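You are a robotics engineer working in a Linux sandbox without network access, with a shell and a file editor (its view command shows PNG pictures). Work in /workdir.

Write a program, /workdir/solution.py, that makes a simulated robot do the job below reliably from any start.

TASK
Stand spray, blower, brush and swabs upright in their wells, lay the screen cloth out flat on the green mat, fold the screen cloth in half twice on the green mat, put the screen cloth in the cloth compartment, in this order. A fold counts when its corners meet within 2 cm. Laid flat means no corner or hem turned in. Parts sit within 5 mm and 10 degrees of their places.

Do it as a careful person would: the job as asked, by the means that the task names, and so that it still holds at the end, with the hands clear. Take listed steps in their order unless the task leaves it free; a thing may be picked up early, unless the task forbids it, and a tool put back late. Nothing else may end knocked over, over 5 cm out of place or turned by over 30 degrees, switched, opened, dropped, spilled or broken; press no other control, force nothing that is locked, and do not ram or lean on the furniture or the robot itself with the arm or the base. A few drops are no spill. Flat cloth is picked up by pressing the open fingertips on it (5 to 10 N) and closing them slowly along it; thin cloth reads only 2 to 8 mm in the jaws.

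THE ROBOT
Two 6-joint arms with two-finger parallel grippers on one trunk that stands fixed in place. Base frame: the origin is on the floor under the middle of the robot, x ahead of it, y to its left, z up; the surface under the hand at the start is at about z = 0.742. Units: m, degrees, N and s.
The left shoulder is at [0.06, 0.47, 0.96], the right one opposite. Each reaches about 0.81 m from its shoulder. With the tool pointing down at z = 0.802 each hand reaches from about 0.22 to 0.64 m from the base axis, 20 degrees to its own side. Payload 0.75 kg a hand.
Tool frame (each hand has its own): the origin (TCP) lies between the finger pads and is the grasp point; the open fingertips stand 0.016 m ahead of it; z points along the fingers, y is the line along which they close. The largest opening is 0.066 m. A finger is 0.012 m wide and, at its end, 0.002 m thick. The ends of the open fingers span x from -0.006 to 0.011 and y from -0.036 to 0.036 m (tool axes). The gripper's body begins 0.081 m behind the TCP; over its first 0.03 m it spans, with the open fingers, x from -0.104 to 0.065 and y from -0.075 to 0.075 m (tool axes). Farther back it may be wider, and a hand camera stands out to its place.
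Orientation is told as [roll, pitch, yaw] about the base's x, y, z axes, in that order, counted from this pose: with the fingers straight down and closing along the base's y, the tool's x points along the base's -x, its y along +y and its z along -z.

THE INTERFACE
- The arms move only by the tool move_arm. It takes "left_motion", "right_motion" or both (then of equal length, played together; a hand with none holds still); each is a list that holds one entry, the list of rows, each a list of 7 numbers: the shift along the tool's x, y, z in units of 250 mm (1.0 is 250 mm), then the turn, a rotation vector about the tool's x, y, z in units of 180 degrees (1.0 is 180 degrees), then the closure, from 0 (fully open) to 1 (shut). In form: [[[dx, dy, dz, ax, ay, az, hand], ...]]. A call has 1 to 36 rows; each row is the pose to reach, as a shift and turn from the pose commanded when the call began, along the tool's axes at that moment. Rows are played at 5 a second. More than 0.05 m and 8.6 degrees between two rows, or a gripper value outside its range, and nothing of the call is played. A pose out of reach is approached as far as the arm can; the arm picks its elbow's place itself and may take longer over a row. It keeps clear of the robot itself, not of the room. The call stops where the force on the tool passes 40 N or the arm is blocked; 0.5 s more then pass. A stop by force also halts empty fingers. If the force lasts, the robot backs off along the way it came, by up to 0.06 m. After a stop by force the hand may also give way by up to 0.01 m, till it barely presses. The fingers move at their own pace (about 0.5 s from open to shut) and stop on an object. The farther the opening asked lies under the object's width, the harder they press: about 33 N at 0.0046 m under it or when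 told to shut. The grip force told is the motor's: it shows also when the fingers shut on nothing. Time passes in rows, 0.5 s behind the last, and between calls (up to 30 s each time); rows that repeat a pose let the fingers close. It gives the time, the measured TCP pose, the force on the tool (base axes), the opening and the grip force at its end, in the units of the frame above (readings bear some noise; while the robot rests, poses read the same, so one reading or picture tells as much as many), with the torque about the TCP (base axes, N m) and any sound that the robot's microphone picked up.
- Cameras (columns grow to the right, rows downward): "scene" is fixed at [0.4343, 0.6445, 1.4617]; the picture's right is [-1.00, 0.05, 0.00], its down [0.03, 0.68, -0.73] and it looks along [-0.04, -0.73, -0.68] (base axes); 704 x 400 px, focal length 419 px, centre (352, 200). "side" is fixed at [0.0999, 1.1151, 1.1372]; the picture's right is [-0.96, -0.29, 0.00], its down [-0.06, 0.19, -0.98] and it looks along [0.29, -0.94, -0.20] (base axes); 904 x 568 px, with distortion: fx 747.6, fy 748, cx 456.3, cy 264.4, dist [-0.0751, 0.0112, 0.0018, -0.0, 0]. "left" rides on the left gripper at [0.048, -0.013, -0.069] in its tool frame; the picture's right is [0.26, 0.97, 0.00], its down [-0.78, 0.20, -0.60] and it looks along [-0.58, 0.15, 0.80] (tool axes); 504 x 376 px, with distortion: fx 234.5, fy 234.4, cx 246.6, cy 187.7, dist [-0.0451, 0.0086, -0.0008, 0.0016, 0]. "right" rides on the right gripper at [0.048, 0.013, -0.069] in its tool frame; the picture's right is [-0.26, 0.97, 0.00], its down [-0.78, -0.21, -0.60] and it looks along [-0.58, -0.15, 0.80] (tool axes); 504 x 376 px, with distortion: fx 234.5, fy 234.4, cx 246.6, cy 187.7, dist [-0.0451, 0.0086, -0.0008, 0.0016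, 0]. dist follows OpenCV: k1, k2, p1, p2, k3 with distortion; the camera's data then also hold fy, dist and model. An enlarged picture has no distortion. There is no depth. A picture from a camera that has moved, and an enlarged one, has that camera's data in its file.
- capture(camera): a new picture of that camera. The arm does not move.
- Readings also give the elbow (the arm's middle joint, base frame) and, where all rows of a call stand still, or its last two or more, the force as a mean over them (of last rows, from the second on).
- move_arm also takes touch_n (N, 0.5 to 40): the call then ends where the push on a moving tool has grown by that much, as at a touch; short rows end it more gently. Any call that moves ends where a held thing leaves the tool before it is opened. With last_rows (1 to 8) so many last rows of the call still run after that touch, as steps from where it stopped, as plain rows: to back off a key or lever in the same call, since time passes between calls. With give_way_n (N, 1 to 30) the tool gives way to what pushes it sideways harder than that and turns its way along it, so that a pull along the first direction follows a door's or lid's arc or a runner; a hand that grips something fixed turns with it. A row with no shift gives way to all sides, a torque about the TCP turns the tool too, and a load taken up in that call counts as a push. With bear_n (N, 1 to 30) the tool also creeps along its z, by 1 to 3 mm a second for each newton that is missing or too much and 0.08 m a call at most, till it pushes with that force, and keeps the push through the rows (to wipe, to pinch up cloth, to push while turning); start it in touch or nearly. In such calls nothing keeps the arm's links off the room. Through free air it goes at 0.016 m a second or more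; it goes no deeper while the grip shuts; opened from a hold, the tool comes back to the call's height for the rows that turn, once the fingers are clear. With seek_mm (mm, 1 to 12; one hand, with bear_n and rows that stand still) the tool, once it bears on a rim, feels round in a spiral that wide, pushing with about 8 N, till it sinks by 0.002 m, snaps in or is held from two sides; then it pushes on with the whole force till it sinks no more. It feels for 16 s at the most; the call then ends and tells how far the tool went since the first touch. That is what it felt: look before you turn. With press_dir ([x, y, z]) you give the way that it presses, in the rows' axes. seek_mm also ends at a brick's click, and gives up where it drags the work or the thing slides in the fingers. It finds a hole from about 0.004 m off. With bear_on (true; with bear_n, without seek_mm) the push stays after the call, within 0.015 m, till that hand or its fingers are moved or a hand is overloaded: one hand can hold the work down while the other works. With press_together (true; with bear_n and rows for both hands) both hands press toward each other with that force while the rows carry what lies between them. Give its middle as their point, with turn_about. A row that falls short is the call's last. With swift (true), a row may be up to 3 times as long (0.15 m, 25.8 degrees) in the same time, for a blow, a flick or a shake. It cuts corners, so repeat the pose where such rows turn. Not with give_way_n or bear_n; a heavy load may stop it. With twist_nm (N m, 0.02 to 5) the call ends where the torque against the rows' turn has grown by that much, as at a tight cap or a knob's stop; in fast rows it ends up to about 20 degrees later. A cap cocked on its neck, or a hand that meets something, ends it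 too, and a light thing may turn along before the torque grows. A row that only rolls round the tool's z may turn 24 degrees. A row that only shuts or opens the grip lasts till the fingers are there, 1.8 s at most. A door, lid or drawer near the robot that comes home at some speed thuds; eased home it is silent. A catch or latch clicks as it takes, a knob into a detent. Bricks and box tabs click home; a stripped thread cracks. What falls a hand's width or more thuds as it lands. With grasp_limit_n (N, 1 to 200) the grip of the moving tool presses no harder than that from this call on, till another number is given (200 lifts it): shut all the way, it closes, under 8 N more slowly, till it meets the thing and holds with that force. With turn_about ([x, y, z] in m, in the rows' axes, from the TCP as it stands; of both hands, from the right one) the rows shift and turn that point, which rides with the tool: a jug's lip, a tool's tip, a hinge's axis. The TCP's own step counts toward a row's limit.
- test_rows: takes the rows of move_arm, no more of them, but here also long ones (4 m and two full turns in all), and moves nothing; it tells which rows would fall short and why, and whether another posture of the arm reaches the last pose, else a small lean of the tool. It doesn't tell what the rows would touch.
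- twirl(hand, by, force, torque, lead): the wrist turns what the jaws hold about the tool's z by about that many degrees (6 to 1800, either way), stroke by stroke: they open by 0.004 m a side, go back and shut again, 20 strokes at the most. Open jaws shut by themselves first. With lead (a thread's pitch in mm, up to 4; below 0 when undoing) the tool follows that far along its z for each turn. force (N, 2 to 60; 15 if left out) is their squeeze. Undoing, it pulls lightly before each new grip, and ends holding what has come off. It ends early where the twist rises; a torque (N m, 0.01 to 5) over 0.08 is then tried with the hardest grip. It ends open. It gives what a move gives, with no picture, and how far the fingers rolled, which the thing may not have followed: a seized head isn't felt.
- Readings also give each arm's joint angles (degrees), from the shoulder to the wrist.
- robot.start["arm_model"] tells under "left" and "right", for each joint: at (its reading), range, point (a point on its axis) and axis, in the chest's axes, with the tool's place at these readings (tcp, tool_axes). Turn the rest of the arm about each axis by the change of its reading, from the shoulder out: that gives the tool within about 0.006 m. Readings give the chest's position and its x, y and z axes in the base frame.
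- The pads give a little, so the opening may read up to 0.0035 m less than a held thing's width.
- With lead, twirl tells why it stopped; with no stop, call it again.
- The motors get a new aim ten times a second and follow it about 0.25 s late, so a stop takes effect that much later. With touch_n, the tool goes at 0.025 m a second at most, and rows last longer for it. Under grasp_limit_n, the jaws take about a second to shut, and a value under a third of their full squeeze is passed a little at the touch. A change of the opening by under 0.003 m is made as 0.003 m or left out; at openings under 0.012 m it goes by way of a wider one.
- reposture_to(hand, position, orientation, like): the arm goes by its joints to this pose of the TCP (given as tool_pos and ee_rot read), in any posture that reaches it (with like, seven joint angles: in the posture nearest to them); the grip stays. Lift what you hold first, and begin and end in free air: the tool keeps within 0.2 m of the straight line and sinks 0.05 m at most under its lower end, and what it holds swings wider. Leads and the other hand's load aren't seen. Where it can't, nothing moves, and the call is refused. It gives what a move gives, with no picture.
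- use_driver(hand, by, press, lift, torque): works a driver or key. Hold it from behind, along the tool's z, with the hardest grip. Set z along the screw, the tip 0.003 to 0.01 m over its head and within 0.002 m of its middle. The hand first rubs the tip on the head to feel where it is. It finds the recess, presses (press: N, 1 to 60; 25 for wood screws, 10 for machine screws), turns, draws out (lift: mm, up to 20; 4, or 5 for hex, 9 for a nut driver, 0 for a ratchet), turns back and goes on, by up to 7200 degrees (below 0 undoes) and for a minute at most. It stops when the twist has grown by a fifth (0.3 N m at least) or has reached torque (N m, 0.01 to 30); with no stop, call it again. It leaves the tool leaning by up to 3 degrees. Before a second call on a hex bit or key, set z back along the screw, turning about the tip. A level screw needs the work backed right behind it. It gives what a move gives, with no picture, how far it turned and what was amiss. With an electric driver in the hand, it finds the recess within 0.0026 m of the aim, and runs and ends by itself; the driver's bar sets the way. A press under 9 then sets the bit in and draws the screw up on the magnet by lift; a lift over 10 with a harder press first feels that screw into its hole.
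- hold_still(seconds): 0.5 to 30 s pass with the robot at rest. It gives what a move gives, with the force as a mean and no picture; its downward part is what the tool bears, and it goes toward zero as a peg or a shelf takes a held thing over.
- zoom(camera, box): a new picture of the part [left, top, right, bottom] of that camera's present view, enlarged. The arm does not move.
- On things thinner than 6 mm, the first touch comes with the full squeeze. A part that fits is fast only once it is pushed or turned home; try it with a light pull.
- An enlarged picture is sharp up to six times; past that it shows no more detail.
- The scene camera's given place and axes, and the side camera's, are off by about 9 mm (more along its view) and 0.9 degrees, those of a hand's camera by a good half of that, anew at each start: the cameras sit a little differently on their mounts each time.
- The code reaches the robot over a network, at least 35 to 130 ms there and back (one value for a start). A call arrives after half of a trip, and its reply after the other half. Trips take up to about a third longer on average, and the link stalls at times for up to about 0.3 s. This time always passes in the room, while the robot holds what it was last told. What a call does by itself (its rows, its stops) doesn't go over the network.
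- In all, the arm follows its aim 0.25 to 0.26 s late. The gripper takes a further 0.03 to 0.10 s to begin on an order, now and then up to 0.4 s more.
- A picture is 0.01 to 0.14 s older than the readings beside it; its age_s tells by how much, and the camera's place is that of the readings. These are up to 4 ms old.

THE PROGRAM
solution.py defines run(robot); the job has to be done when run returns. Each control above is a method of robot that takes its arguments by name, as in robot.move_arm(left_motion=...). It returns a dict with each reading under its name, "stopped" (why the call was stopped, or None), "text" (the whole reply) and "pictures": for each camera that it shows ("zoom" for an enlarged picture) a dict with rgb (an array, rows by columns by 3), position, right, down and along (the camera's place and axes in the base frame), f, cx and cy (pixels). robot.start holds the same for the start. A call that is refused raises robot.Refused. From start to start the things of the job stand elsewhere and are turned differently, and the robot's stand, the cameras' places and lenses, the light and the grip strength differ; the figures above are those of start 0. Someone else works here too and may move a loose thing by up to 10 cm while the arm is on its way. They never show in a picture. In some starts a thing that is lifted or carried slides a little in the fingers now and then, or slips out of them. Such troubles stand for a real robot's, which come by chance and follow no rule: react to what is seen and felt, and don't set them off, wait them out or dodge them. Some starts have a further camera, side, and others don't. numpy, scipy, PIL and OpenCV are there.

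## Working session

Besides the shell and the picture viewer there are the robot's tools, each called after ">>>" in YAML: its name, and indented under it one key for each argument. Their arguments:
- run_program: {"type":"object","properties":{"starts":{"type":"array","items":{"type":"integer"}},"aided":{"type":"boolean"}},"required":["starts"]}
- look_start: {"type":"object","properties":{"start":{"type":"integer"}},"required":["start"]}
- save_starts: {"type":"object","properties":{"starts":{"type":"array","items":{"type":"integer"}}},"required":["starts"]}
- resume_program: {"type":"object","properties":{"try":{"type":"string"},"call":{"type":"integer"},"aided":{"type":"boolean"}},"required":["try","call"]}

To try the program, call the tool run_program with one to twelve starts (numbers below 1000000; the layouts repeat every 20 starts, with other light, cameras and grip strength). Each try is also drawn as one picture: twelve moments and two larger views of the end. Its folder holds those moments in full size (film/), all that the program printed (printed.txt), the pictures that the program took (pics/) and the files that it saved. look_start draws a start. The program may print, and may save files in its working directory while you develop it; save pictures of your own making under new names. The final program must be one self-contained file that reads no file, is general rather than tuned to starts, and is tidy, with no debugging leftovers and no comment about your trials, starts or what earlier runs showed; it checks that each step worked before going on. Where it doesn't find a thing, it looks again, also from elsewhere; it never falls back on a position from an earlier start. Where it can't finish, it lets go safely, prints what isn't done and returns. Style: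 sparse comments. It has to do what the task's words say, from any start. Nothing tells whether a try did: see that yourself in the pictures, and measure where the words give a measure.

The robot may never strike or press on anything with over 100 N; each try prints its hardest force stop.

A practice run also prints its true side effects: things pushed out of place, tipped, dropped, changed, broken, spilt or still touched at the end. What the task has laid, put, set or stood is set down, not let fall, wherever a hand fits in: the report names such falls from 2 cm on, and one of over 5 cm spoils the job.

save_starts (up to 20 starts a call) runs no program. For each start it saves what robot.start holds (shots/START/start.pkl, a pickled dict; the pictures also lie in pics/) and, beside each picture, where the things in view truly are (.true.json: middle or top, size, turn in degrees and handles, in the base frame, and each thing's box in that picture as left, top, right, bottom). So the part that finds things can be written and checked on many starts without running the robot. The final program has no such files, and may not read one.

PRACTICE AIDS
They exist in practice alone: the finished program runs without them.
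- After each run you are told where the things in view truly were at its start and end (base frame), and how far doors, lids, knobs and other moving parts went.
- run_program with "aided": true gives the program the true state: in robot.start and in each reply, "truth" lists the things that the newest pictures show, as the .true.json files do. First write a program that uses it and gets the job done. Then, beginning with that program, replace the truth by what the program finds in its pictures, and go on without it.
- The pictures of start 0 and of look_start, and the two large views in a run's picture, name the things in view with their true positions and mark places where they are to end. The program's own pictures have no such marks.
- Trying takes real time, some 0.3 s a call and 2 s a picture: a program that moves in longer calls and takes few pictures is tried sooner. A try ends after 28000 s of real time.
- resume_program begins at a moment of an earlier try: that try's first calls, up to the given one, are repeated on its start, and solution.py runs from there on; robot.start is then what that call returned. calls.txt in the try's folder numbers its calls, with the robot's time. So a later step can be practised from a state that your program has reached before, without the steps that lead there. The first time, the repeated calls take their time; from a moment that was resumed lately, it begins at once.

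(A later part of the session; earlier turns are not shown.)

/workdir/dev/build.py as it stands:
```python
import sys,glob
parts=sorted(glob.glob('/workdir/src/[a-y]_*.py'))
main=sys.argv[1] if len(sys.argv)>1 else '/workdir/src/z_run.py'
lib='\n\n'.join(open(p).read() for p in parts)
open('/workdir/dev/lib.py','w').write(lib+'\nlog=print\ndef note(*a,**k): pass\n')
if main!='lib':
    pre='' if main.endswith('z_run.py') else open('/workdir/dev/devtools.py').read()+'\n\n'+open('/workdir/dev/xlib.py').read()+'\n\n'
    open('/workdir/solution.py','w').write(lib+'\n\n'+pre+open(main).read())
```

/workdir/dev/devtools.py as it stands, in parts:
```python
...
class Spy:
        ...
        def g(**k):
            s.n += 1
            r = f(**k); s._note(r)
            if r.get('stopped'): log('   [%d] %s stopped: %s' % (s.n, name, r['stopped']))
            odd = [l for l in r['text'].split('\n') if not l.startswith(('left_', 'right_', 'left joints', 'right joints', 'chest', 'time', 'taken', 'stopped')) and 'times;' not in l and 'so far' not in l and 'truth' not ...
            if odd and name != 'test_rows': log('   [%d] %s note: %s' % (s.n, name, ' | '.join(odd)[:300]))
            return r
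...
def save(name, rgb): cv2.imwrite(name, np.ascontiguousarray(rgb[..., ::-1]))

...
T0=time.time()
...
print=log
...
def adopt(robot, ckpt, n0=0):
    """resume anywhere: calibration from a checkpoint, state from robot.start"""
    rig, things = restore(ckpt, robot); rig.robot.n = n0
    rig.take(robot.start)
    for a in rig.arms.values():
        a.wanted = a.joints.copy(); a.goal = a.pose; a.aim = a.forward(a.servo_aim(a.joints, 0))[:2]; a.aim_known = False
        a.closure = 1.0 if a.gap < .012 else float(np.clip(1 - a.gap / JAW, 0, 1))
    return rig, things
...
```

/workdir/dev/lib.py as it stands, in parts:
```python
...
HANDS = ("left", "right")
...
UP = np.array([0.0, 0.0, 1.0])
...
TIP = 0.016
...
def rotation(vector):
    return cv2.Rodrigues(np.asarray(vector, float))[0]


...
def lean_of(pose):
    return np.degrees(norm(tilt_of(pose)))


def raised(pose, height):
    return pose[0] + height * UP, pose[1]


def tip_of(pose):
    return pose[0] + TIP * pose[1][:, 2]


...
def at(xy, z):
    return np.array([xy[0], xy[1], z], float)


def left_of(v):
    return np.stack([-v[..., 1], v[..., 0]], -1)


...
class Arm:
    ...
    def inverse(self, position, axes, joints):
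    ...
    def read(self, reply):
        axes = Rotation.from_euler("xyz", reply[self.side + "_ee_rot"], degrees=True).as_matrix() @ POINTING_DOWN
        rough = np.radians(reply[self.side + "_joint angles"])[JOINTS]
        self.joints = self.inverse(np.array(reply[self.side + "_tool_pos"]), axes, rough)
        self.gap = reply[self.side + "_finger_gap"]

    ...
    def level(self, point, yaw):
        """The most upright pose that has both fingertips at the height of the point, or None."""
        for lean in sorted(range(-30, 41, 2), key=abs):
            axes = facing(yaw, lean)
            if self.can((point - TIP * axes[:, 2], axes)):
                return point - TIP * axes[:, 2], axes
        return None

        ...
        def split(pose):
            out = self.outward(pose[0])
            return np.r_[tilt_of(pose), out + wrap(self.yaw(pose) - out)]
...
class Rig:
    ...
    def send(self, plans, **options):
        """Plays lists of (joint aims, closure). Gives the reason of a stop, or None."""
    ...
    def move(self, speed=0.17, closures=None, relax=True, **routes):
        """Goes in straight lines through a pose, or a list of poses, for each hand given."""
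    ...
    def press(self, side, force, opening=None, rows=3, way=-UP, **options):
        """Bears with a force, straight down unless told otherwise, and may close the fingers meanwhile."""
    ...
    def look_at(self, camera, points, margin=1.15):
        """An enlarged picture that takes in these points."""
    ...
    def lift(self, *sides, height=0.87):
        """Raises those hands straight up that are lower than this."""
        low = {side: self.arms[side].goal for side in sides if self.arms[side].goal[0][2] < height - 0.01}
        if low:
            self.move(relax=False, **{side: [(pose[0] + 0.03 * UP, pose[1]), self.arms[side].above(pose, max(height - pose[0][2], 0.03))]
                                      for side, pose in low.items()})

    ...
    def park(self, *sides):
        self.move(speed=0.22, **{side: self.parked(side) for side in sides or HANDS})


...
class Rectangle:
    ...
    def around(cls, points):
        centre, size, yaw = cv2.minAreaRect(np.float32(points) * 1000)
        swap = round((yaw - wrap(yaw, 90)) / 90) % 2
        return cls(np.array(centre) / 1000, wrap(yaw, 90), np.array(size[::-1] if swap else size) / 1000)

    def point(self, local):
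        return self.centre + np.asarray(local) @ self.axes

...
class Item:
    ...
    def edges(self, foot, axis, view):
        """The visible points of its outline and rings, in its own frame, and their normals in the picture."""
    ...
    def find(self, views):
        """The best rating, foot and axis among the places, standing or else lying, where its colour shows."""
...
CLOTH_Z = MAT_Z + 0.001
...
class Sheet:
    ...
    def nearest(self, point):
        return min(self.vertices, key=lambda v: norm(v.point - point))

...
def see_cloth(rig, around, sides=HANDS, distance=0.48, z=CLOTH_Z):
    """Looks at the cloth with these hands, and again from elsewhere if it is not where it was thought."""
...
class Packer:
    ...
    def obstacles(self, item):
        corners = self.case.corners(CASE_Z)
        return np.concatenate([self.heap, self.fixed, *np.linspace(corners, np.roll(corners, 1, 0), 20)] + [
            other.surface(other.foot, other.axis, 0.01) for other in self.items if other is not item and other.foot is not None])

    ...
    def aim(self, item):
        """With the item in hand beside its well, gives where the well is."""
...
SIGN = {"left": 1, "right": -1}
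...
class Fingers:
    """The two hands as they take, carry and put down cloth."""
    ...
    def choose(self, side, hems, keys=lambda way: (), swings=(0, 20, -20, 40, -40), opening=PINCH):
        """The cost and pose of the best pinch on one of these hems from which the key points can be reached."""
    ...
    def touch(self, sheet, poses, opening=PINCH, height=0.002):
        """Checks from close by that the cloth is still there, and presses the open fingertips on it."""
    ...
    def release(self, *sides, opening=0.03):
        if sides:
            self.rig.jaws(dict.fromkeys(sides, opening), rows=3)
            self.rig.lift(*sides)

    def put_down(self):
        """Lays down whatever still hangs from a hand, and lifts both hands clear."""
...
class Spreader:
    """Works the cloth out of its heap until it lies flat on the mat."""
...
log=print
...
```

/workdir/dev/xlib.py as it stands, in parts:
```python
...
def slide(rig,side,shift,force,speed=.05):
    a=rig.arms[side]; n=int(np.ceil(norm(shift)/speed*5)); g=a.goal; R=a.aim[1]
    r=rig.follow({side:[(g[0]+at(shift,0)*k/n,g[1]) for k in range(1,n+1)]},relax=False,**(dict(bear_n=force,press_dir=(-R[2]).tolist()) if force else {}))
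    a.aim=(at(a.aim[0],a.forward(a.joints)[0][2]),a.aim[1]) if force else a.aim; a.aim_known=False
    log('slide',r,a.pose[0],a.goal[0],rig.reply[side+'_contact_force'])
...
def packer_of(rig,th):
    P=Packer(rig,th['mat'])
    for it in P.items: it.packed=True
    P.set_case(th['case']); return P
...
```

```bash
cd /workdir; cat > dev/cl.sh <<'E'
#!/bin/bash
# cloth part of a log, compact
sed -n '/CHECKPOINT items/,$p' $1/log.txt | sed -E 's/np.float64\(([^)]*)\)/\1/g; s/array\(//g; s/ +/ /g; s/\[\[[^]]*\], \[[^]]*\], \[[^]]*\], \[[^]]*\]\]//; s/File "[^"]*", //g' | grep -v '^shift' | cut -c1-${2:-200}
E
chmod +x dev/cl.sh; tail -5 runs/039_start23/log.txt | cut -c1-300; for s in 29 27 33 34; do echo == $s; dev/cl.sh runs/039_start$s; done
```

```text
                       ~~~~~~^^^^
  File "solution.py", line 1563, in pack
    raise GiveUp(f"the {item.name} could not be stood in its well")
<run_path>.GiveUp: the spray could not be stood in its well

== 29
CHECKPOINT items call 206 time 359.0
n37_look c 210 t 362.3 w 280  0.23 [0.0657, 0.0657] ('area 0.198', [0.145, 0.207])
draw None [([0.41 , 0.266]), 0.64), ([0.37 , 0.292]), 0.97)]
LOST [' ~~~~~~~~~~^^^^^^^^^^^^^^^^^^^^^^^^^^^^^^^', ' line 1623, in touch', ' poses = {side: (pose[0] + at(sheet.shift_in(rig.look(side), tip_of(pose)[:2]), 0), pose[1])', ' ~~~~~~~~~~~~~~^^^^^^^^^^^^
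n38_look c 218 t 375.0 w 289  0.23 [0.0657, 0.0657] ('area 0.196', [0.144, 0.204])
draw None [([0.413, 0.263]), 0.83)]
LOST [' ~~~~~~~~~~^^^^^^^^^^^^^^^^^^^^^^^^^^^^^^^', ' line 1623, in touch', ' poses = {side: (pose[0] + at(sheet.shift_in(rig.look(side), tip_of(pose)[:2]), 0), pose[1])', ' ~~~~~~~~~~~~~~^^^^^^^^^^^^
n39_look c 226 t 388.3 w 298  0.23 [0.0657, 0.0657] ('area 0.196', [0.144, 0.204])
draw None [([0.412, 0.263]), 0.78)]
LOST [' ~~~~~~~~~~^^^^^^^^^^^^^^^^^^^^^^^^^^^^^^^', ' line 1623, in touch', ' poses = {side: (pose[0] + at(sheet.shift_in(rig.look(side), tip_of(pose)[:2]), 0), pose[1])', ' ~~~~~~~~~~~~~~^^^^^^^^^^^^
n40_look c 234 t 401.6 w 306  0.23 [0.0657, 0.0657] ('area 0.196', [0.144, 0.204])
draw None [([0.412, 0.263]), 0.78)]
LOST [' ~~~~~~~~~~^^^^^^^^^^^^^^^^^^^^^^^^^^^^^^^', ' line 1623, in touch', ' poses = {side: (pose[0] + at(sheet.shift_in(rig.look(side), tip_of(pose)[:2]), 0), pose[1])', ' ~~~~~~~~~~~~~~^^^^^^^^^^^^
n41_look c 242 t 414.9 w 315  0.23 [0.0657, 0.0657] ('area 0.196', [0.144, 0.204])
draw None [([0.412, 0.263]), 0.82)]
LOST [' ~~~~~~~~~~^^^^^^^^^^^^^^^^^^^^^^^^^^^^^^^', ' line 1623, in touch', ' poses = {side: (pose[0] + at(sheet.shift_in(rig.look(side), tip_of(pose)[:2]), 0), pose[1])', ' ~~~~~~~~~~~~~~^^^^^^^^^^^^
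n42_look c 250 t 428.2 w 323  0.23 [0.0657, 0.0657] ('area 0.195', [0.143, 0.204])
draw None [([0.412, 0.263]), 0.86), ([0.372, 0.288]), 0.98)]
LOST [' ~~~~~~~~~~^^^^^^^^^^^^^^^^^^^^^^^^^^^^^^^', ' line 1623, in touch', ' poses = {side: (pose[0] + at(sheet.shift_in(rig.look(side), tip_of(pose)[:2]), 0), pose[1])', ' ~~~~~~~~~~~~~~^^^^^^^^^^^^
n43_look c 258 t 441.5 w 332  0.23 [0.0657, 0.0657] ('area 0.195', [0.143, 0.204])
draw None [([0.413, 0.263]), 0.87)]
LOST [' ~~~~~~~~~~^^^^^^^^^^^^^^^^^^^^^^^^^^^^^^^', ' line 1623, in touch', ' poses = {side: (pose[0] + at(sheet.shift_in(rig.look(side), tip_of(pose)[:2]), 0), pose[1])', ' ~~~~~~~~~~~~~~^^^^^^^^^^^^
n44_look c 266 t 455.0 w 341  0.23 [0.0657, 0.0657] ('area 0.195', [0.143, 0.205])
draw None [([0.412, 0.263]), 0.77)]
LOST [' ~~~~~~~~~~^^^^^^^^^^^^^^^^^^^^^^^^^^^^^^^', ' line 1623, in touch', ' poses = {side: (pose[0] + at(sheet.shift_in(rig.look(side), tip_of(pose)[:2]), 0), pose[1])', ' ~~~~~~~~~~~~~~^^^^^^^^^^^^
n45_look c 274 t 468.4 w 349  0.23 [0.0657, 0.0657] ('area 0.195', [0.144, 0.204])
draw None [([0.412, 0.263]), 0.71)]
LOST [' ~~~~~~~~~~^^^^^^^^^^^^^^^^^^^^^^^^^^^^^^^', ' line 1623, in touch', ' poses = {side: (pose[0] + at(sheet.shift_in(rig.look(side), tip_of(pose)[:2]), 0), pose[1])', ' ~~~~~~~~~~~~~~^^^^^^^^^^^^
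n46_look c 282 t 481.7 w 358  0.23 [0.0657, 0.0657] ('area 0.196', [0.144, 0.204])
draw None [([0.412, 0.263]), 0.77)]
LOST [' ~~~~~~~~~~^^^^^^^^^^^^^^^^^^^^^^^^^^^^^^^', ' line 1623, in touch', ' poses = {side: (pose[0] + at(sheet.shift_in(rig.look(side), tip_of(pose)[:2]), 0), pose[1])', ' ~~~~~~~~~~~~~~^^^^^^^^^^^^
Traceback (most recent call last):
<run_path>.GiveUp: the cloth could not be laid flat

== 27
CHECKPOINT items call 214 time 364.7
n37_look c 218 t 367.9 w 297  0.26 [0.0655, 0.0659] ('area 0.260', [0.174, 0.226])
draw None [([0.356, 0.038]), 0.49), ([0.226, 0.133]), 0.42), ([0.346, 0.283]), 0.82)]
 [225] move_arm stopped: stopped in row 5 (right hand): the held thing left the tool; the commanded pose is now the measured one
pinched [('right', 0.0022)]
n38_look c 232 t 396.2 w 342  0.35 [0.0655, 0.0022] ('area 0.378', [0.152, 0.33])
widen right 0.30162232232652775
n39_look c 239 t 403.1 w 349  0.36 [0.0655, 0.0659] ('area 0.355', [0.15, 0.306])
draw [0 1] [([0.307, 0.034]), 0.31), ([0.37 , 0.006]), 2.13)]
pinched [('left', 0.0018)]
n40_look c 253 t 429.7 w 390  0.37 [0.0018, 0.0659] ('area 0.361', [0.127, 0.39])
widen left 0.3754734070789322
pair left -7.44 -8.12 [('Hold', [0.351, 0.27 ]), 0.0), ('Hold', [ 0.414, -0.035]), 1.07)] turn -11
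pinched [('right', 0.0022)]
span 0.325460760164233 [0.0018, 0.0022]
n41_hung c 264 t 449.1 w 426  0.12 [0.0018, 0.0022] 
n42_look c 273 t 463.4 w 450  0.53 [0.0018, 0.0659] ('area 0.550', [0.209, 0.402])
pair left 1.28 0.0 [('Hold', [0.574, 0.1 ]), 0.0), ('Vertex', [ 0.385, -0.103]), 0.29)] turn 43
pinched [('right', 0.0014)]
span 0.269006309640764 [0.0018, 0.0014]
n43_hung c 286 t 485.8 w 489  0.08 [0.0018, 0.0014] 
n44_look c 296 t 500.4 w 508  0.96 [0.0659, 0.0659] ('area 0.998', [0.297, 0.298])
pair None 1.74 0.6 [('Vertex', [0.317, 0.053]), 0.31), ('Vertex', [ 0.298, -0.244]), 0.13)] turn 7
pinched [('left', 0.0014), ('right', 0.0022)]
span 0.27750283655970986 [0.0014, 0.0022]
n45_hung c 314 t 534.2 w 552  0.06 [0.0014, 0.0022] 
n46_look c 324 t 548.5 w 574  1.0 [0.0659, 0.0659] ('area 1.035', [0.299, 0.297])
CHECKPOINT flat call 324 time 548.5
 [335] move_arm stopped: stopped in row 4 (left hand): the held thing left the tool; the commanded pose is now the measured one
Traceback (most recent call last):
<run_path>.Lost

== 33
CHECKPOINT items call 206 time 356.0
n37_look c 210 t 359.2 w 298  0.21 [0.0658, 0.0655] ('area 0.199', [0.104, 0.248])
draw None [([0.355, 0.212]), 0.63), ([ 0.454, -0.003]), 0.96)]
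pinched [('left', 0.0025)]
n38_look c 224 t 392.1 w 351  0.32 [0.0022, 0.0655] ('area 0.318', [0.132, 0.332])
widen left 0.3191508608368367
n39_look c 231 t 398.4 w 359  0.33 [0.066, 0.0655] ('area 0.321', [0.128, 0.342])
draw [ 0 -1] [([ 0.289, -0.049]), 2.44), ([ 0.337, -0.039]), 2.37)]
pinched [('right', 0.0015)]
n40_look c 245 t 426.2 w 405  0.41 [0.066, 0.0015] ('area 0.422', [0.152, 0.429])
widen right 0.3895652801543341
pair right -8.49 -8.61 [('Hold', [0.35 , 0.072]), 1.03), ('Hold', [ 0.35, -0.27]), 0.0)] turn 0
pinched [('left', 0.002)]
span 0.3510953096366368 [0.0018, 0.0015]
n41_hung c 256 t 444.8 w 436  0.2 [0.0018, 0.0015] 
n42_look c 265 t 459.6 w 467  0.62 [0.0658, 0.0015] ('area 0.656', [0.325, 0.297])
pair right 2.46 0.59 [('Vertex', [ 0.367, -0.069]), 0.55), ('Hold', [ 0.582, -0.229]), 0.0)] turn -51
pinched [('left', 0.0015)]
span 0.26174121575624687 [0.0015, 0.0015]
n43_hung c 278 t 482.3 w 506  0.12 [0.0015, 0.0015] 
n44_look c 288 t 501.9 w 531  0.92 [0.066, 0.066] ('area 0.963', [0.298, 0.314])
pair None 2.19 1.02 [('Vertex', [0.301, 0.023]), 0.29), ('Vertex', [ 0.353, -0.265]), 0.36)] turn -7
 [301] move_arm stopped: stopped in row 4 (left hand): the held thing left the tool; the commanded pose is now the measured one
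LOST [' ~~~~~~~~~~~~~^^^^^^^^^^^^^^', ' line 1639, in pinch', ' self.carry(0.08, **{side: raised(self.arms[side].goal, 0.025) for side in poses})', ' ~~~~~~~~~~^^^^^^^^^^^^^^^^^^^^^^^^^^^^^^^^^^^^^^^^
n45_look c 312 t 539.7 w 576  0.96 [0.066, 0.0658] ('area 1.004', [0.296, 0.301])
pair None 1.54 0.44 [('Vertex', [0.296, 0.023]), 0.2), ('Vertex', [ 0.34 , -0.271]), 0.2)] turn -6
 [323] move_arm stopped: stopped in row 4 (left hand): the held thing left the tool; the commanded pose is now the measured one
LOST [' ~~~~~~~~~~~~~^^^^^^^^^^^^^^', ' line 1639, in pinch', ' self.carry(0.08, **{side: raised(self.arms[side].goal, 0.025) for side in poses})', ' ~~~~~~~~~~^^^^^^^^^^^^^^^^^^^^^^^^^^^^^^^^^^^^^^^^
n46_look c 334 t 569.5 w 607  0.98 [0.066, 0.066] ('area 1.029', [0.304, 0.297])
pair None 1.59 0.51 [('Vertex', [0.285, 0.021]), 0.19), ('Vertex', [ 0.326, -0.271]), 0.34)] turn -5
pinched [('left', 0.0015), ('right', 0.0018)]
span 0.2780899533071236 [0.0015, 0.0015]
n47_hung c 351 t 606.6 w 653  0.05 [0.0015, 0.0015] 
n48_look c 361 t 626.4 w 678  1.0 [0.066, 0.066] ('area 1.045', [0.303, 0.299])
pair None 1.84 0.82 [('Vertex', [0.299, 0.042]), 0.28), ('Vertex', [ 0.312, -0.255]), 0.27)] turn 0
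 [371] move_arm stopped: stopped in row 4 (right hand): the held thing left the tool; the commanded pose is now the measured one
LOST [' ~~~~~~~~~~~~~^^^^^^^^^^^^^^', ' line 1639, in pinch', ' self.carry(0.08, **{side: raised(self.arms[side].goal, 0.025) for side in poses})', ' ~~~~~~~~~~^^^^^^^^^^^^^^^^^^^^^^^^^^^^^^^^^^^^^^^^
n49_look c 382 t 657.9 w 717  1.0 [0.0655, 0.066] ('area 1.044', [0.301, 0.3])
CHECKPOINT flat call 382 time 657.9
 [392] move_arm stopped: stopped in row 4 (right hand): the held thing left the tool; the commanded pose is now the measured one
Traceback (most recent call last):
<run_path>.Lost

== 34
CHECKPOINT items call 233 time 387.4
n39_look c 237 t 390.7 w 318  0.23 [0.0655, 0.0655] ('area 0.209', [0.156, 0.223])
draw None [([0.345, 0.292]), 0.93), ([0.258, 0.197]), 0.93)]
LOST [' ~~~~~~~~~~~~~~~~~~^^^^^^^^^^^^^^^^^^^^^^^^^^^^^^^^^^^^^^^^^^^^^^^^^^^^^^^^^^^^^^^^^^^^^^^^^^^^', ' line 1639, in pinch', ' self.carry(0.08, **{side: raised(self.arms[side].goal, 0.025) for sid
n40_look c 256 t 422.1 w 357  0.27 [0.0658, 0.0655] ('area 0.253', [0.159, 0.256])
draw None []
pinched [('left', 0.0028)]
n41_look c 273 t 454.0 w 417  0.32 [0.0028, 0.0655] ('area 0.349', [0.157, 0.283])
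widen left 0.23196571855040654
n42_look c 280 t 461.4 w 428  0.33 [0.0658, 0.0655] ('area 0.334', [0.153, 0.27])
draw [ 0 -1] [([0.308, 0.043]), 0.31)]
 [291] move_arm stopped: stopped in row 4 (right hand): the held thing left the tool; the commanded pose is now the measured one
LOST [' ~~~~~~~~~~~~~~~~~~^^^^^^^^^^^^^^^^^^^^^^^^^^^^^^^^^^^^^^^^^^^^^^^^^^^^^^^^^^^^^^^^^^^^^^^^^^^^', ' line 1639, in pinch', ' self.carry(0.08, **{side: raised(self.arms[side].goal, 0.025) for sid
n43_look c 299 t 487.6 w 447  0.33 [0.0658, 0.0661] ('area 0.338', [0.153, 0.273])
draw [ 0 -1] [([0.311, 0.037]), 0.34)]
 [312] move_arm stopped: stopped in row 4 (right hand): the held thing left the tool; the commanded pose is now the measured one
LOST [' ~~~~~~~~~~~~~~~~~~^^^^^^^^^^^^^^^^^^^^^^^^^^^^^^^^^^^^^^^^^^^^^^^^^^^^^^^^^^^^^^^^^^^^^^^^^^^^', ' line 1639, in pinch', ' self.carry(0.08, **{side: raised(self.arms[side].goal, 0.025) for sid
n44_look c 320 t 520.8 w 474  0.33 [0.0658, 0.0661] ('area 0.341', [0.154, 0.273])
draw [ 0 -1] [([0.314, 0.034]), 0.3)]
pinched [('right', 0.0014)]
n45_look c 333 t 546.5 w 512  0.48 [0.0658, 0.001] ('area 0.511', [0.314, 0.232])
widen right 0.3721969593631457
pair right -7.97 -8.23 [('Hold', [0.321, 0.043]), 1.02), ('Hold', [ 0.35 , -0.269]), 0.0)] turn -6
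pinched [('left', 0.0021)]
span 0.3187122336129601 [0.0021, 0.0014]
n46_hung c 348 t 572.3 w 556  0.3 [0.0021, 0.0014] 
n47_look c 357 t 586.2 w 579  0.62 [0.0661, 0.001] ('area 0.667', [0.296, 0.296])
pair right 2.53 0.84 [('Vertex', [ 0.334, -0.066]), 0.25), ('Hold', [ 0.567, -0.232]), 0.0)] turn -53
pinched [('left', 0.001)]
span 0.28141125455402877 [0.001, 0.001]
n48_hung c 371 t 609.4 w 613  0.08 [0.001, 0.001] 
n49_look c 381 t 624.1 w 633  0.99 [0.0658, 0.0658] ('area 1.026', [0.299, 0.296])
CHECKPOINT flat call 381 time 624.1
 [394] move_arm stopped: stopped in row 4 (right hand): the held thing left the tool; the commanded pose is now the measured one
Traceback (most recent call last):
<run_path>.Lost
```

```bash
cd /workdir; cat > dev/cl.py <<'E'
import sys,re
for d in sys.argv[1:]:
    t=open(d+'/log.txt').read(); t=t[t.find('CHECKPOINT items') if 'CHECKPOINT items' in t else 0:]
    print('==',d); out=[]
    for l in t.split('\n'):
        if l.startswith('shift'): l='s'+l.split(']')[-1].split()[0]
        l=re.sub(r'np.float64\(([^)]*)\)',r'\1',l).replace('array(','').replace("'",''); l=re.sub(r'\[\[[^]]*\], \[[^]]*\], \[[^]]*\], \[[^]]*\]\]','',l)
        if l.startswith('LOST'): l='LOST '+'>'.join(re.findall(r', in (\w+)',l))
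        if 'held thing left' in l: l='LEFT-TOOL'+l.split('row')[1].split(':')[0]
        m=re.match(r'(n\d+_\w+) c (\d+) t ([\d.]+) w \d+ +([\d.]+|None) \[[^]]*\] ?(.*)',l)
        if m: l='\n%s c%s open %s %s'%(m[1],m[2],m[4],m[5]) if 'hung' not in l else ''
        if l.startswith(('  File','    ','Traceback')): continue
        l=re.sub(r'(\.\d{4})\d+',r'\1',re.sub(r' +',' ',l)).replace('Vertex','V').replace('Hold','H').replace('[ ','[').replace(' ]',']')
        if l.strip(): out.append(l[:170])
    print(' | '.join(out).replace('| \n','\n'))
E
python3 dev/cl.py runs/039_start{25,30,31,32}
```

```text
== runs/039_start25
CHECKPOINT items call 222 time 375.0 
n37_look c226 open 0.2 (area 0.178, [0.086, 0.257]) | draw None [([0.408, -0.011]), 0.55), ([0.463, 0.036]), 0.63), ([0.361, 0.21]), 0.76)] | s0.81 | pinched [(right, 0.0024)] 
n38_look c242 open 0.34 (area 0.377, [0.156, 0.331]) | widen right 0.2835 
n39_look c249 open 0.37 (area 0.340, [0.153, 0.315]) | draw [0 1] [([0.362, 0.018]), 1.38), ([0.445, -0.037]), 0.37)] | s0.78 | pinched [(left, 0.0018)] 
n40_look c265 open 0.36 (area 0.370, [0.136, 0.376]) | widen left 0.3398 
n41_look c272 open 0.37 (area 0.355, [0.132, 0.362]) | draw [0 -1] [([0.304, -0.074]), 1.82)] | s0.86 | pinched [(right, 0.0007)] | LOST draw_out>carry 
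n42_look c290 open 0.44 (area 0.438, [0.128, 0.395]) | draw [0 -1] [([0.359, -0.277]), 1.98), ([0.399, -0.226]), 2.83)] | s0.75 | pinched [(right, 0.0017)] 
n43_look c305 open 0.45 (area 0.485, [0.131, 0.43]) | widen right 0.3968 | pair right -7.89 -8.81 [(H, [0.301, 0.069]), 1.14), (H, [0.349, -0.27]), 0.0)] turn -8 | s0.87 | pinched [(left, 0.002)] | span 0.3511 [0.002, 0.0017] 
n45_look c325 open 0.58 (area 0.599, [0.21, 0.428]) 
n46_look c332 open 0.58 (area 0.584, [0.207, 0.41]) | draw [-1. -0.005] [([0.392, -0.037]), 2.1), ([0.401, -0.076]), 2.48)] | s0.86 | pinched [(right, 0.0017)] 
n47_look c348 open 0.43 (area 0.470, [0.153, 0.382]) | widen right 0.3388 
n48_look c355 open 0.44 (area 0.428, [0.145, 0.358]) | draw [0 1] [([0.246, 0.059]), 1.27)] | s0.67 | LEFT-TOOL 5 (left hand) | pinched [(left, 0.0016)] 
n49_look c372 open 0.49 (area 0.527, [0.159, 0.377]) | widen left 0.3472 | pair left -7.04 -8.1 [(H, [0.351, 0.272]), 0.0), (H, [0.303, -0.039]), 1.0)] turn 9 | s0.85 | pinched [(right, 0.0024)] | span 0.3238 [0.0016, 0.0023] 
n51_look c395 open 0.51 (area 0.550, [0.194, 0.395]) | pair left 4.69 3.29 [(H, [0.577, 0.094]), 0.0), (V, [0.407, -0.032]), 0.41)] turn 54 | s0.87 | LEFT-TOOL 3 (right hand) | LOST pinch>carry 
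n52_look c415 open 0.51 (area 0.532, [0.195, 0.384]) | draw [-1. -0.005] [([0.405, -0.024]), 0.25), ([0.417, -0.132]), 0.67)] | s0.87 | LEFT-TOOL 4 (right hand) | LOST pinch>carry 
n53_look c434 open 0.51 (area 0.529, [0.194, 0.379]) | draw [-1. -0.005] [([0.401, -0.014]), 0.6), ([0.413, -0.124]), 0.59)] | s0.87 | LEFT-TOOL 4 (right hand) | LOST pinch>carry 
n54_look c451 open 0.51 (area 0.526, [0.194, 0.377]) | draw [-1. -0.005] [([0.4 , -0.008]), 0.48), ([0.408, -0.116]), 0.59)] | s0.86 | pinched [(left, 0.0016)] 
n55_look c468 open 0.34 (area 0.342, [0.165, 0.264]) | widen left 0.2776 
n56_look c475 open 0.34 (area 0.330, [0.163, 0.269]) | draw [0 -1] [([0.373, -0.008]), 2.07), ([0.287, 0.041]), 0.96)] | s0.81 | pinched [(right, 0.0101)] 
n57_look c489 open 0.32 (area 0.340, [0.138, 0.321]) | widen right 0.2968 | <run_path>.GiveUp: the cloth could not be laid flat
== runs/039_start30
CHECKPOINT items call 234 time 413.9 
n40_look c238 open 0.2 (area 0.180, [0.102, 0.261]) | draw None [([0.33, 0.29]), 0.88)] | s0.67 | pinched [(left, 0.0022)] 
n41_look c253 open 0.37 (area 0.360, [0.135, 0.368]) | widen left 0.3547 | pair left -6.92 -7.8 [(H, [0.352, 0.268]), 0.0), (H, [0.349, -0.044]), 1.0)] turn 0 | s0.61 | pinched [(right, 0.0016)] | span 0.3220 [0.0019, 0.0016] 
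n43_look c277 open 0.4 (area 0.408, [0.17, 0.385]) | pair left 2.88 1.6 [(H, [0.578, 0.095]), 0.0), (V, [0.418, -0.111]), 0.6)] turn 38 | s0.87 | pinched [(right, 0.0011)] | span 0.2571 [0.0019, 0.0011] 
n45_look c299 open 0.62 (area 0.630, [0.267, 0.269]) | draw [-1. 0.] [([0.323, -0.205]), 0.11), ([0.355, -0.057]), 2.75), ([0.382, -0.036]), 3.56)] | s0.88 | pinched [(right, 0.0016)] 
n46_look c312 open 0.37 (area 0.375, [0.128, 0.387]) | widen right 0.3787 | pair right -7.42 -8.16 [(H, [0.315, 0.051]), 1.27), (H, [0.35 , -0.269]), 0.0)] turn -6 | s0.88 | pinched [(left, 0.0022)] | span 0.3316 [0.0022, 0.0016] 
n48_look c333 open 0.56 (area 0.576, [0.211, 0.407]) | pair right 3.51 1.46 [(V, [0.39 , -0.074]), 0.31), (H, [0.58 , -0.228]), 0.0)] turn -48 | s0.93 | pinched [(left, 0.0014)] | span 0.2396 [0.0014, 0.0016] 
n50_look c358 open 0.77 (area 0.805, [0.318, 0.267]) | pair None 7.09 2.52 [(H, [0.546, 0.022]), 1.08), (V, [0.306, 0.017]), 0.09)] turn 89 | s0.76 | s0.87 | pinched [(left, 0.0016), (right, 0.0016)] | span 0.2252 [0.0011, 0.0016] 
n52_look c386 open 0.98 (area 1.020, [0.303, 0.298]) | pair None 2.63 1.54 [(V, [0.304, 0.061]), 0.31), (V, [0.298, -0.232]), 0.64)] turn 4 | s0.9 | s0.87 | pinched [(left, 0.0016), (right, 0.0019)] | span 0.2695 [0.0016, 0.0019] 
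n54_look c412 open 0.99 (area 1.030, [0.299, 0.3]) | pair None 2.31 1.27 [(V, [0.297, 0.02]), 0.76), (V, [0.314, -0.26]), 0.28)] turn -1 | s0.89 | s0.86 | pinched [(left, 0.0016), (right, 0.0019)] | span 0.2601 [0.0016, 0.0019] 
n56_look c441 open 1.0 (area 1.044, [0.3, 0.298]) | pair None 2.31 1.21 [(V, [0.3 , 0.059]), 0.24), (V, [0.301, -0.237]), 0.5)] turn 3 | s0.9 | s0.88 | LEFT-TOOL 4 (left hand) | LOST pinch>carry 
n57_look c465 open 0.99 (area 1.043, [0.3, 0.305]) | pair None 4.14 3.1 [(V, [0.292, 0.061]), 0.53), (H, [0.276, -0.203]), 1.2)] turn 6 | s0.89 | s0.46 | LEFT-TOOL 5 (left hand) | LOST pinch>carry 
n58_look c489 open 1.0 (area 1.042, [0.304, 0.302]) | pair None 3.27 2.06 [(V, [0.279, 0.059]), 0.31), (V, [0.258, -0.244]), 0.78)] turn 7 | s0.89 | s0.54 | LEFT-TOOL 4 (left hand) | LOST pinch>carry 
n59_look c511 open 0.99 (area 1.034, [0.3, 0.301]) | pair None 3.86 2.8 [(V, [0.263, 0.061]), 0.52), (H, [0.238, -0.2]), 1.05)] turn 8 | s0.89 | s0.57 |  [519] move_arm note: right hand out of reach, approached as far as the arm can: row 1 (row 1: the arm would meet the robots body; short by 0.0 m and 0.0 degrees) |  [520] move_arm stopped: stopped in row 1 (right hand): the arm was blocked (arm near the robots body); the commanded pose is now the measured one | LOST pinch>carry 
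n60_look c534 open 0.99 (area 1.038, [0.303, 0.3]) | pair None 3.38 2.19 [(V, [0.245, 0.055]), 0.3), (V, [0.236, -0.245]), 0.94)] turn 5 | s0.9 | s0.61 |  [541] move_arm note: left hand out of reach, approached as far as the arm can: row 3 (row 3: the arm would meet the robots body; short by 0.0 m and 0.0 degrees) |  [542] move_arm note: right hand out of reach, approached as far as the arm can: row 1 (row 1: the arm would meet the robots body; short by 0.0 m and 0.0 degrees) |  [543] move_arm stopped: stopped in row 1 (right hand): the arm was blocked (arm near the robots body); the commanded pose is now the measured one | LOST pinch>carry | <run_path>.GiveUp: the cloth could not be laid flat
== runs/039_start31
CHECKPOINT items call 213 time 371.5 
n38_look c217 open 0.27 (area 0.250, [0.146, 0.253]) | draw None [([0.46, 0.06]), 0.52), ([0.396, 0.246]), 0.65), ([0.276, 0.151]), 0.71)] | s0.81 | LEFT-TOOL 4 (left hand) | LOST pinch>carry 
n39_look c235 open 0.27 (area 0.261, [0.144, 0.265]) | draw None [([0.469, 0.048]), 0.33), ([0.342, 0.263]), 0.8), ([0.395, 0.248]), 0.83), ([0.28 , 0.146]), 0.74)] | s0.89 | pinched [(left, 0.0018)] 
n40_look c253 open 0.36 (area 0.373, [0.15, 0.374]) | widen left 0.3626 | pair left -8.13 -8.41 [(H, [0.349, 0.272]), 0.0), (H, [0.392, -0.049]), 1.06)] turn -8 | s0.87 | pinched [(right, 0.0024)] | span 0.3268 [0.0014, 0.0024] 
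n42_look c277 open 0.62 (area 0.663, [0.278, 0.304]) | pair left 6.21 4.43 [(H, [0.578, 0.095]), 0.0), (H, [0.389, -0.077]), 1.33)] turn 48 | s0.8 | pinched [(right, 0.0024)] | span 0.2547 [0.0014, 0.0024] 
n44_look c298 open 0.84 (area 0.897, [0.269, 0.298]) | pair None 2.22 1.19 [(V, [0.338, 0.018]), 0.61), (V, [0.355, -0.273]), 0.24)] turn -1 | s0.87 | s0.85 | LEFT-TOOL 4 (right hand) | LOST pinch>carry 
n45_look c320 open 0.84 (area 0.888, [0.266, 0.3]) | pair None 1.94 0.96 [(V, [0.32 , 0.018]), 0.46), (V, [0.345, -0.27]), 0.26)] turn -3 | s0.84 | s0.85 | LEFT-TOOL 3 (right hand) | LOST pinch>carry 
n46_look c342 open 0.85 (area 0.897, [0.268, 0.298]) | pair None 2.32 1.22 [(V, [0.304, 0.016]), 0.73), (V, [0.339, -0.271]), 0.17)] turn -5 | s0.85 | s0.86 | LEFT-TOOL 5 (right hand) | pinched [(left, 0.0018), (right, 0.0018)] | span 0.2675 [0.0018, 0.0018] 
n48_look c371 open 0.99 (area 1.024, [0.3, 0.3]) | pair None 3.16 2.0 [(V, [0.317, 0.074]), 0.28), (V, [0.302, -0.216]), 0.84)] turn 6 | s0.87 | s0.85 | LEFT-TOOL 4 (left hand) | LOST pinch>carry 
n49_look c393 open 0.99 (area 1.031, [0.298, 0.301]) | pair None 3.02 1.92 [(V, [0.307, 0.076]), 0.94), (V, [0.286, -0.225]), 0.2)] turn 6 | s0.79 | s0.83 | LEFT-TOOL 4 (right hand) | LOST pinch>carry 
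n50_look c415 open 0.97 (area 1.005, [0.3, 0.298]) | pair None 3.74 2.37 [(V, [0.299, 0.077]), 0.53), (V, [0.277, -0.214]), 0.74)] turn 7 | s0.68 | s0.84 | pinched [(left, 0.0021), (right, 0.0018)] | span 0.2756 [0.0021, 0.0018] 
n52_look c440 open 0.91 (area 0.932, [0.273, 0.298]) | pair None 2.22 1.14 [(V, [0.312, 0.041]), 0.43), (V, [0.317, -0.252]), 0.25)] turn 2 | s0.88 | s0.85 | LEFT-TOOL 4 (right hand) | LOST pinch>carry 
n53_look c462 open 0.88 (area 0.912, [0.269, 0.299]) | pair None 1.82 0.83 [(V, [0.293, 0.048]), 0.34), (V, [0.306, -0.246]), 0.29)] turn 0 | s0.73 | s0.86 | LEFT-TOOL 4 (right hand) | LOST pinch>carry | <run_path>.GiveUp: the cloth could not be laid flat
== runs/039_start32
CHECKPOINT items call 210 time 362.5 
n37_look c214 open 0.2 (area 0.175, [0.1, 0.265]) | draw None [([0.304, 0.276]), 0.88)] | s0.66 | pinched [(left, 0.0027)] 
n38_look c229 open 0.4 (area 0.409, [0.147, 0.345]) | widen left 0.3362 
n39_look c236 open 0.42 (area 0.426, [0.149, 0.345]) | draw [0 -1] [([0.427, -0.06]), 0.84), ([0.424, -0.007]), 2.96)] | s0.78 | pinched [(right, 0.0013)] 
n40_look c251 open 0.45 (area 0.475, [0.162, 0.398]) | widen right 0.3935 | pair right -8.91 -9.29 [(H, [0.387, 0.076]), 1.1), (H, [0.348, -0.267]), 0.0)] turn 7 | s0.85 | pinched [(left, 0.0022)] | span 0.3541 [0.0022, 0.0013] 
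n42_look c271 open 0.62 (area 0.643, [0.298, 0.313]) | pair right 1.56 0.29 [(V, [0.364, -0.031]), 0.48), (H, [0.573, -0.225]), 0.0)] turn -44 | s0.89 | pinched [(left, 0.0018)] | span 0.2776 [0.0018, 0.0013] 
n44_look c296 open 0.96 (area 1.000, [0.3, 0.297]) | pair None 1.86 0.81 [(V, [0.288, 0.057]), 0.23), (V, [0.315, -0.235]), 0.35)] turn -2 | s0.89 | s0.86 | LEFT-TOOL 5 (right hand) | pinched [(left, 0.0019), (right, 0.0016)] | span 0.2665 [0.0019, 0.0016] 
n46_look c323 open 1.0 (area 1.038, [0.303, 0.302]) | pair None 1.46 0.46 [(V, [0.287, 0.044]), 0.17), (V, [0.295, -0.253]), 0.25)] turn 1 | s0.88 | s0.82 | LEFT-TOOL 4 (right hand) | LOST pinch>carry 
n47_look c347 open 1.0 (area 1.038, [0.298, 0.305]) | pair None 3.52 2.58 [(V, [0.269, 0.05]), 0.44), (H, [0.28 , -0.209]), 1.0)] turn 0 | s0.8 | s0.79 | LEFT-TOOL 4 (right hand) | LOST pinch>carry 
n48_look c368 open 0.99 (area 1.036, [0.299, 0.306]) | pair None 3.75 2.76 [(V, [0.257, 0.05]), 0.41), (H, [0.273, -0.208]), 1.13)] turn 0 | s0.77 | s0.75 | LEFT-TOOL 4 (right hand) | LOST pinch>carry 
n49_look c390 open 1.0 (area 1.039, [0.299, 0.304]) | pair None 3.28 1.65 [(V, [0.532, 0.07]), 0.17), (V, [0.549, -0.228]), 0.3)] turn 0 | s0.9 | s0.86 | LEFT-TOOL 4 (right hand) | LOST pinch>carry 
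n50_look c412 open 0.99 (area 1.032, [0.299, 0.299]) | pair None 2.71 1.68 [(V, [0.258, 0.052]), 0.63), (V, [0.269, -0.244]), 0.35)] turn 1 | s0.88 | s0.86 | LEFT-TOOL 3 (right hand) | LOST pinch>carry 
n51_look c432 open 0.99 (area 1.032, [0.297, 0.299]) | pair None 1.75 0.75 [(V, [0.231, 0.054]), 0.13), (V, [0.259, -0.242]), 0.46)] turn -3 | s0.84 | s0.79 |  [438] move_arm note: left hand out of reach, approached as far as the arm can: row 1 (row 1: the arm would meet the robots body; short by 0.0 m and 0.0 degrees) |  [439] move_arm stopped: stopped in row 3 (left hand): the arm was blocked (hand on the robots body); the commanded pose is now the measured one | LOST pinch>carry 
n52_look c453 open 0.99 (area 1.030, [0.298, 0.3]) | pair None 2.36 1.33 [(V, [0.213, 0.061]), 0.42), (V, [0.242, -0.24]), 0.4)] turn -3 | s0.81 | s0.81 |  [457] move_arm note: left hand out of reach, approached as far as the arm can: row 3 (row 3: the arm would meet the robots body; short by 0.024 m and 0.0 degrees) |  [460] move_arm note: left hand out of reach, approached as far as the arm can: row 1 (row 1: the arm would meet the robots body; short by 0.024 m and 2.0 degrees) |  [461] move_arm note: left hand out of reach, approached as far as the arm can: row 1 (row 1: the arm would meet the robots body; short by 0.032 m and 3.0 degrees) |  [462] move_arm note: left hand out of reach, approached as far as the arm can: row 1 (row 1: the arm would meet the robots body; short by 0.042 m and 4.0 degrees) |  [463] move_arm note: left hand out of reach, approached as far as the arm can: row 1 (row 1: the arm would meet the robots body; short by 0.027 m and 2.0 degrees) | LOST pinch>touch | <run_path>.GiveUp: the cloth could not be laid flat
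```

```bash
cd /workdir; sed -n 328,336p runs/039_start32/calls.txt | cut -c1-250; cat > dev/x20.py <<'E'
def tilt_now(arm, way):
    y = arm.pose[1][:, 1]; y = y * np.sign(y[:2] @ way); return np.degrees(np.arcsin(y[2]))
def retilt(rig, side, way, want, force):
    arm = rig.arms[side]; seen = [tilt_now(arm, way)]
    for _ in range(2):
        miss = want - tilt_now(arm, way)
        if abs(miss) < .25: break
        R = rotation(-np.radians(miss) * at(left_of(way), 0)); t = tip_of(arm.aim); ax = R @ arm.aim[1]
        arm.aim_prev = arm.aim
        q = arm.inverse(t - TIP * ax[:, 2], ax, arm.wanted); z0 = arm.aim[0][2]
        rig.send({side: [(q, arm.closure)] * 2}, bear_n=force, press_dir=(-UP @ arm.aim[1]).tolist(), bear_on=True)
        arm.goal, arm.wanted = arm.pose, arm.joints; seen.append(tilt_now(arm, way))
    return np.round(seen, 1).tolist()
def trial(rig, F, S, name, end, inner, opening, tilt, force=7, rows=6, along=.012):
    sheet = see_cloth(rig, S.around); box = sheet.box; S.around = sheet.centre; way = -end * box.axes[0]; poses = {}
    for side, sign in SIGN.items():
        v = sheet.nearest(box.point(box.size / 2 * (end, sign))); i = int(np.argmax(np.array(v.normals) @ way))
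        p = v.point + along * v.edges[i] + way * (inner - opening / 2)
        pose = F.choose(side, [(0, p, way)], swings=(0,), opening=opening)[1]; t = tip_of(pose)
        ax = rotation(-np.radians(tilt or 0) * at(left_of(way), 0)) @ pose[1]; poses[side] = (t - TIP * ax[:, 2], ax)
    global PINCH_FORCE
    PINCH_FORCE = force
    F.touch(None, poses, opening)
    tl = {s: [round(tilt_now(rig.arms[s], way), 1)] if tilt is None else retilt(rig, s, way, tilt, force) for s in HANDS}
    for s in HANDS:
        for r in (rows, 2, 2):
            if not rig.press(s, force, 0.0, rows=r): break
    g0 = [a.gap for a in rig.arms.values()]; t1 = [round(tilt_now(a, way), 1) for a in rig.arms.values()]
    goals = {s: a.goal for s, a in rig.arms.items()}
    ims = [rig.look_at(s, tip_of(rig.arms[s].pose) + .03 * np.array(list(itertools.product((-1, 1), repeat=3))), 1.0).rgb for s in HANDS]
    for _ in range(3):
        if not rig.move(speed=.08, **{s: raised(g, .04) for s, g in goals.items()}): break
    g1 = [a.gap for a in rig.arms.values()]
    save(name + '.png', np.hstack(ims))
    log('TRIAL', name, 'end', end, 'inner', inner, 'open', opening, 'F', force, 'rows', rows, 'tilt', tilt, tl, t1, 'gap', g0, g1, 'lean', [round(lean_of(p)) for p in poses.values()], 'w', round(time.time() - T0))
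    rig.move(speed=.08, **{s: (g[0] + at(-way * .012, .008), g[1]) for s, g in goals.items()}); F.release(*HANDS)
def run(robot):
  try:
    rig, th = adopt(robot, '/workdir/runs/039_start32/items.ckpt', 323); mat = th['mat']; P = packer_of(rig, th)
    F = Fingers(rig, P.obstacles(None)); S = Spreader(F, mat); S.around = np.array([.43, -.1])
    T = [(.023, .046, None), (.023, .046, 2.5), (.023, .046, 0), (.05, .046, 0), (.05, .046, 1.5), (.05, .046, -1.5), (.04, .046, 2), (.04, .046, 0), (.034, .03, 0), (.034, .03, 1.5)]
    for k, (inner, opening, tilt) in enumerate(T):
        end = -1 if k == 0 or S.around[0] > .44 else 1
        try: trial(rig, F, S, 't%02d' % k, end, inner, opening, tilt)
        except Lost: log('lost', k); F.put_down()
  except Exception: log(traceback.format_exc())
E
python3 dev/build.py dev/x20.py
```

```text
328 575.3 s move_arm
329 576.7 s move_arm
330 578.0 s move_arm
331 579.0 s move_arm
332 580.2 s move_arm
333 581.4 s move_arm
334 588.4 s move_arm
335 593.2 s move_arm
336 594.7 s move_arm
```

>>> resume_program:
  try: "039_start32"
  call: 323
  aided: true

```text
start 32: the program ran to its end; ended at 606 s after 30 calls; force stops 0; side effects: none; picture: runs/040_start32/film.png
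truly, at the start (base frame, m): spray bottle middle [0.671, 0.18, 0.799], turned -5.0 degrees; air blower middle [0.531, 0.235, 0.802], turned -98.0 degrees; dust brush middle [0.54, 0.17, 0.795], turned -102.0 degrees; swab tube middle [0.41, 0.357, 0.784], turned 119.0 degrees; screen cloth middle [0.33, 0.152, 0.759], its own corners [[0.305, 0.256, 0.741], [0.335, 0.163, 0.741], [0.421, 0.034, 0.743], [0.272, 0.184, 0.772]], 20% lying open; green mat top [0.46, -0.12, 0.742], turned 90.0 degrees; cloth compartment top [0.386, -0.455, 0.744], turned -90.0 degrees; kit case middle [0.42, -0.455, 0.754], turned -90.0 degrees; network lead middle [0.376, 0.45, 0.743]
truly, at the end (base frame, m): spray bottle middle [0.522, -0.381, 0.803], turned -52.0 degrees; air blower middle [0.521, -0.436, 0.806], turned -113.0 degrees; dust brush middle [0.522, -0.489, 0.799], turned -126.0 degrees; swab tube middle [0.52, -0.532, 0.788], turned 78.0 degrees; screen cloth middle [0.422, -0.1, 0.744], its own corners [[0.567, 0.049, 0.745], [0.565, -0.246, 0.743], [0.281, -0.251, 0.746], [0.275, 0.04, 0.751]], 99% lying open; green mat top [0.46, -0.12, 0.742], turned 90.0 degrees; cloth compartment top [0.386, -0.455, 0.744], turned -90.0 degrees
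```

```bash
cd /workdir; cat runs/040_start32/log.txt | cut -c1-300
```

```text
TRIAL t00 end -1 inner 0.023 open 0.046 F 7 rows 6 tilt None {'left': [np.float64(0.1)], 'right': [np.float64(0.1)]} [np.float64(0.5), np.float64(0.6)] gap [0.0069, 0.0045] [0.0014, 0.0011] lean [0, 0] w 891
Traceback (most recent call last):
  File "solution.py", line 2125, in run
    try: trial(rig, F, S, 't%02d' % k, end, inner, opening, tilt)
         ~~~~~^^^^^^^^^^^^^^^^^^^^^^^^^^^^^^^^^^^^^^^^^^^^^^^^^^^
  File "solution.py", line 2100, in trial
    pose = F.choose(side, [(0, p, way)], swings=(0,), opening=opening)[1]; t = tip_of(pose)
           ~~~~~~~~~~~~~~~~~~~~~~~~~~~~~~~~~~~~~~~~~~~~~~~~~~~~~~~~~~~^^^
TypeError: 'NoneType' object is not subscriptable
```

View /workdir/runs/040_start32/t00.png

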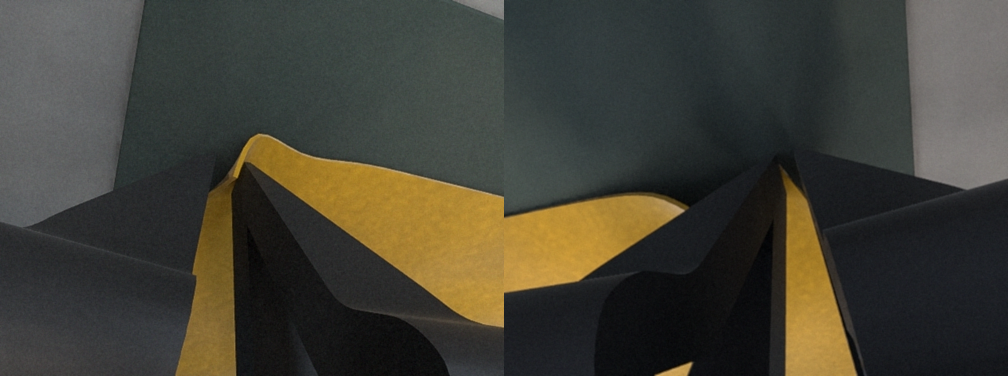

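```bash
cd /workdir; python3 - <<'E'
p='dev/x20.py'; s=open(p).read()
s=s.replace("""    sheet = see_cloth(rig, S.around); box""","""    sheet = see_cloth(rig, S.around)
    if sheet.box.centre[0] < .43:
        c = sheet.box.centre; rig.park('left'); touch(rig, 'right', rig.arms['right'].level(at(c, CLOTH_Z), 0), .06, 3); slide(rig, 'right', np.array([.465, -.1]) - c, 3); rig.lift('right')
        sheet = see_cloth(rig, np.array([.46, -.1])); log('slid', c, sheet.box.centre, sheet.box.yaw)
    box""")
s=s.replace("end = -1 if k == 0 or S.around[0] > .44 else 1","end = -1")
s=s.replace("T = [(.023, .046, None), ","T = [")
s=s.replace("    return np.round(seen, 1).tolist()","    return np.round(seen, 1).tolist()").replace("[round(tilt_now(a, way), 1) for","[float(round(tilt_now(a, way), 1)) for")
open(p,'w').write(s)
E
python3 dev/build.py dev/x20.py
```

```text
(no output)
```

>>> resume_program:
  try: "039_start32"
  call: 323
  aided: true

```text
start 32: the program ran to its end; ended at 992 s after 280 calls; force stops 0; side effects: none; picture: runs/041_start32/film.png
truly, at the start (base frame, m): spray bottle middle [0.671, 0.18, 0.799], turned -5.0 degrees; air blower middle [0.531, 0.235, 0.802], turned -98.0 degrees; dust brush middle [0.54, 0.17, 0.795], turned -102.0 degrees; swab tube middle [0.41, 0.357, 0.784], turned 119.0 degrees; screen cloth middle [0.33, 0.152, 0.759], its own corners [[0.305, 0.256, 0.741], [0.335, 0.163, 0.741], [0.421, 0.034, 0.743], [0.272, 0.184, 0.772]], 20% lying open; green mat top [0.46, -0.12, 0.742], turned 90.0 degrees; cloth compartment top [0.386, -0.455, 0.744], turned -90.0 degrees; kit case middle [0.42, -0.455, 0.754], turned -90.0 degrees; network lead middle [0.376, 0.45, 0.743]
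truly, at the end (base frame, m): spray bottle middle [0.522, -0.381, 0.803], turned -52.0 degrees; air blower middle [0.521, -0.436, 0.806], turned -113.0 degrees; dust brush middle [0.522, -0.489, 0.799], turned -126.0 degrees; swab tube middle [0.52, -0.532, 0.788], turned 78.0 degrees; screen cloth middle [0.439, -0.095, 0.745], its own corners [[0.575, 0.054, 0.745], [0.564, -0.24, 0.743], [0.325, -0.25, 0.745], [0.311, 0.034, 0.743]], 87% lying open; green mat top [0.46, -0.12, 0.742], turned 90.0 degrees; cloth compartment top [0.386, -0.455, 0.744], turned -90.0 degrees; kit case middle [0.42, -0.455, 0.754], turned -90.0 degrees
```

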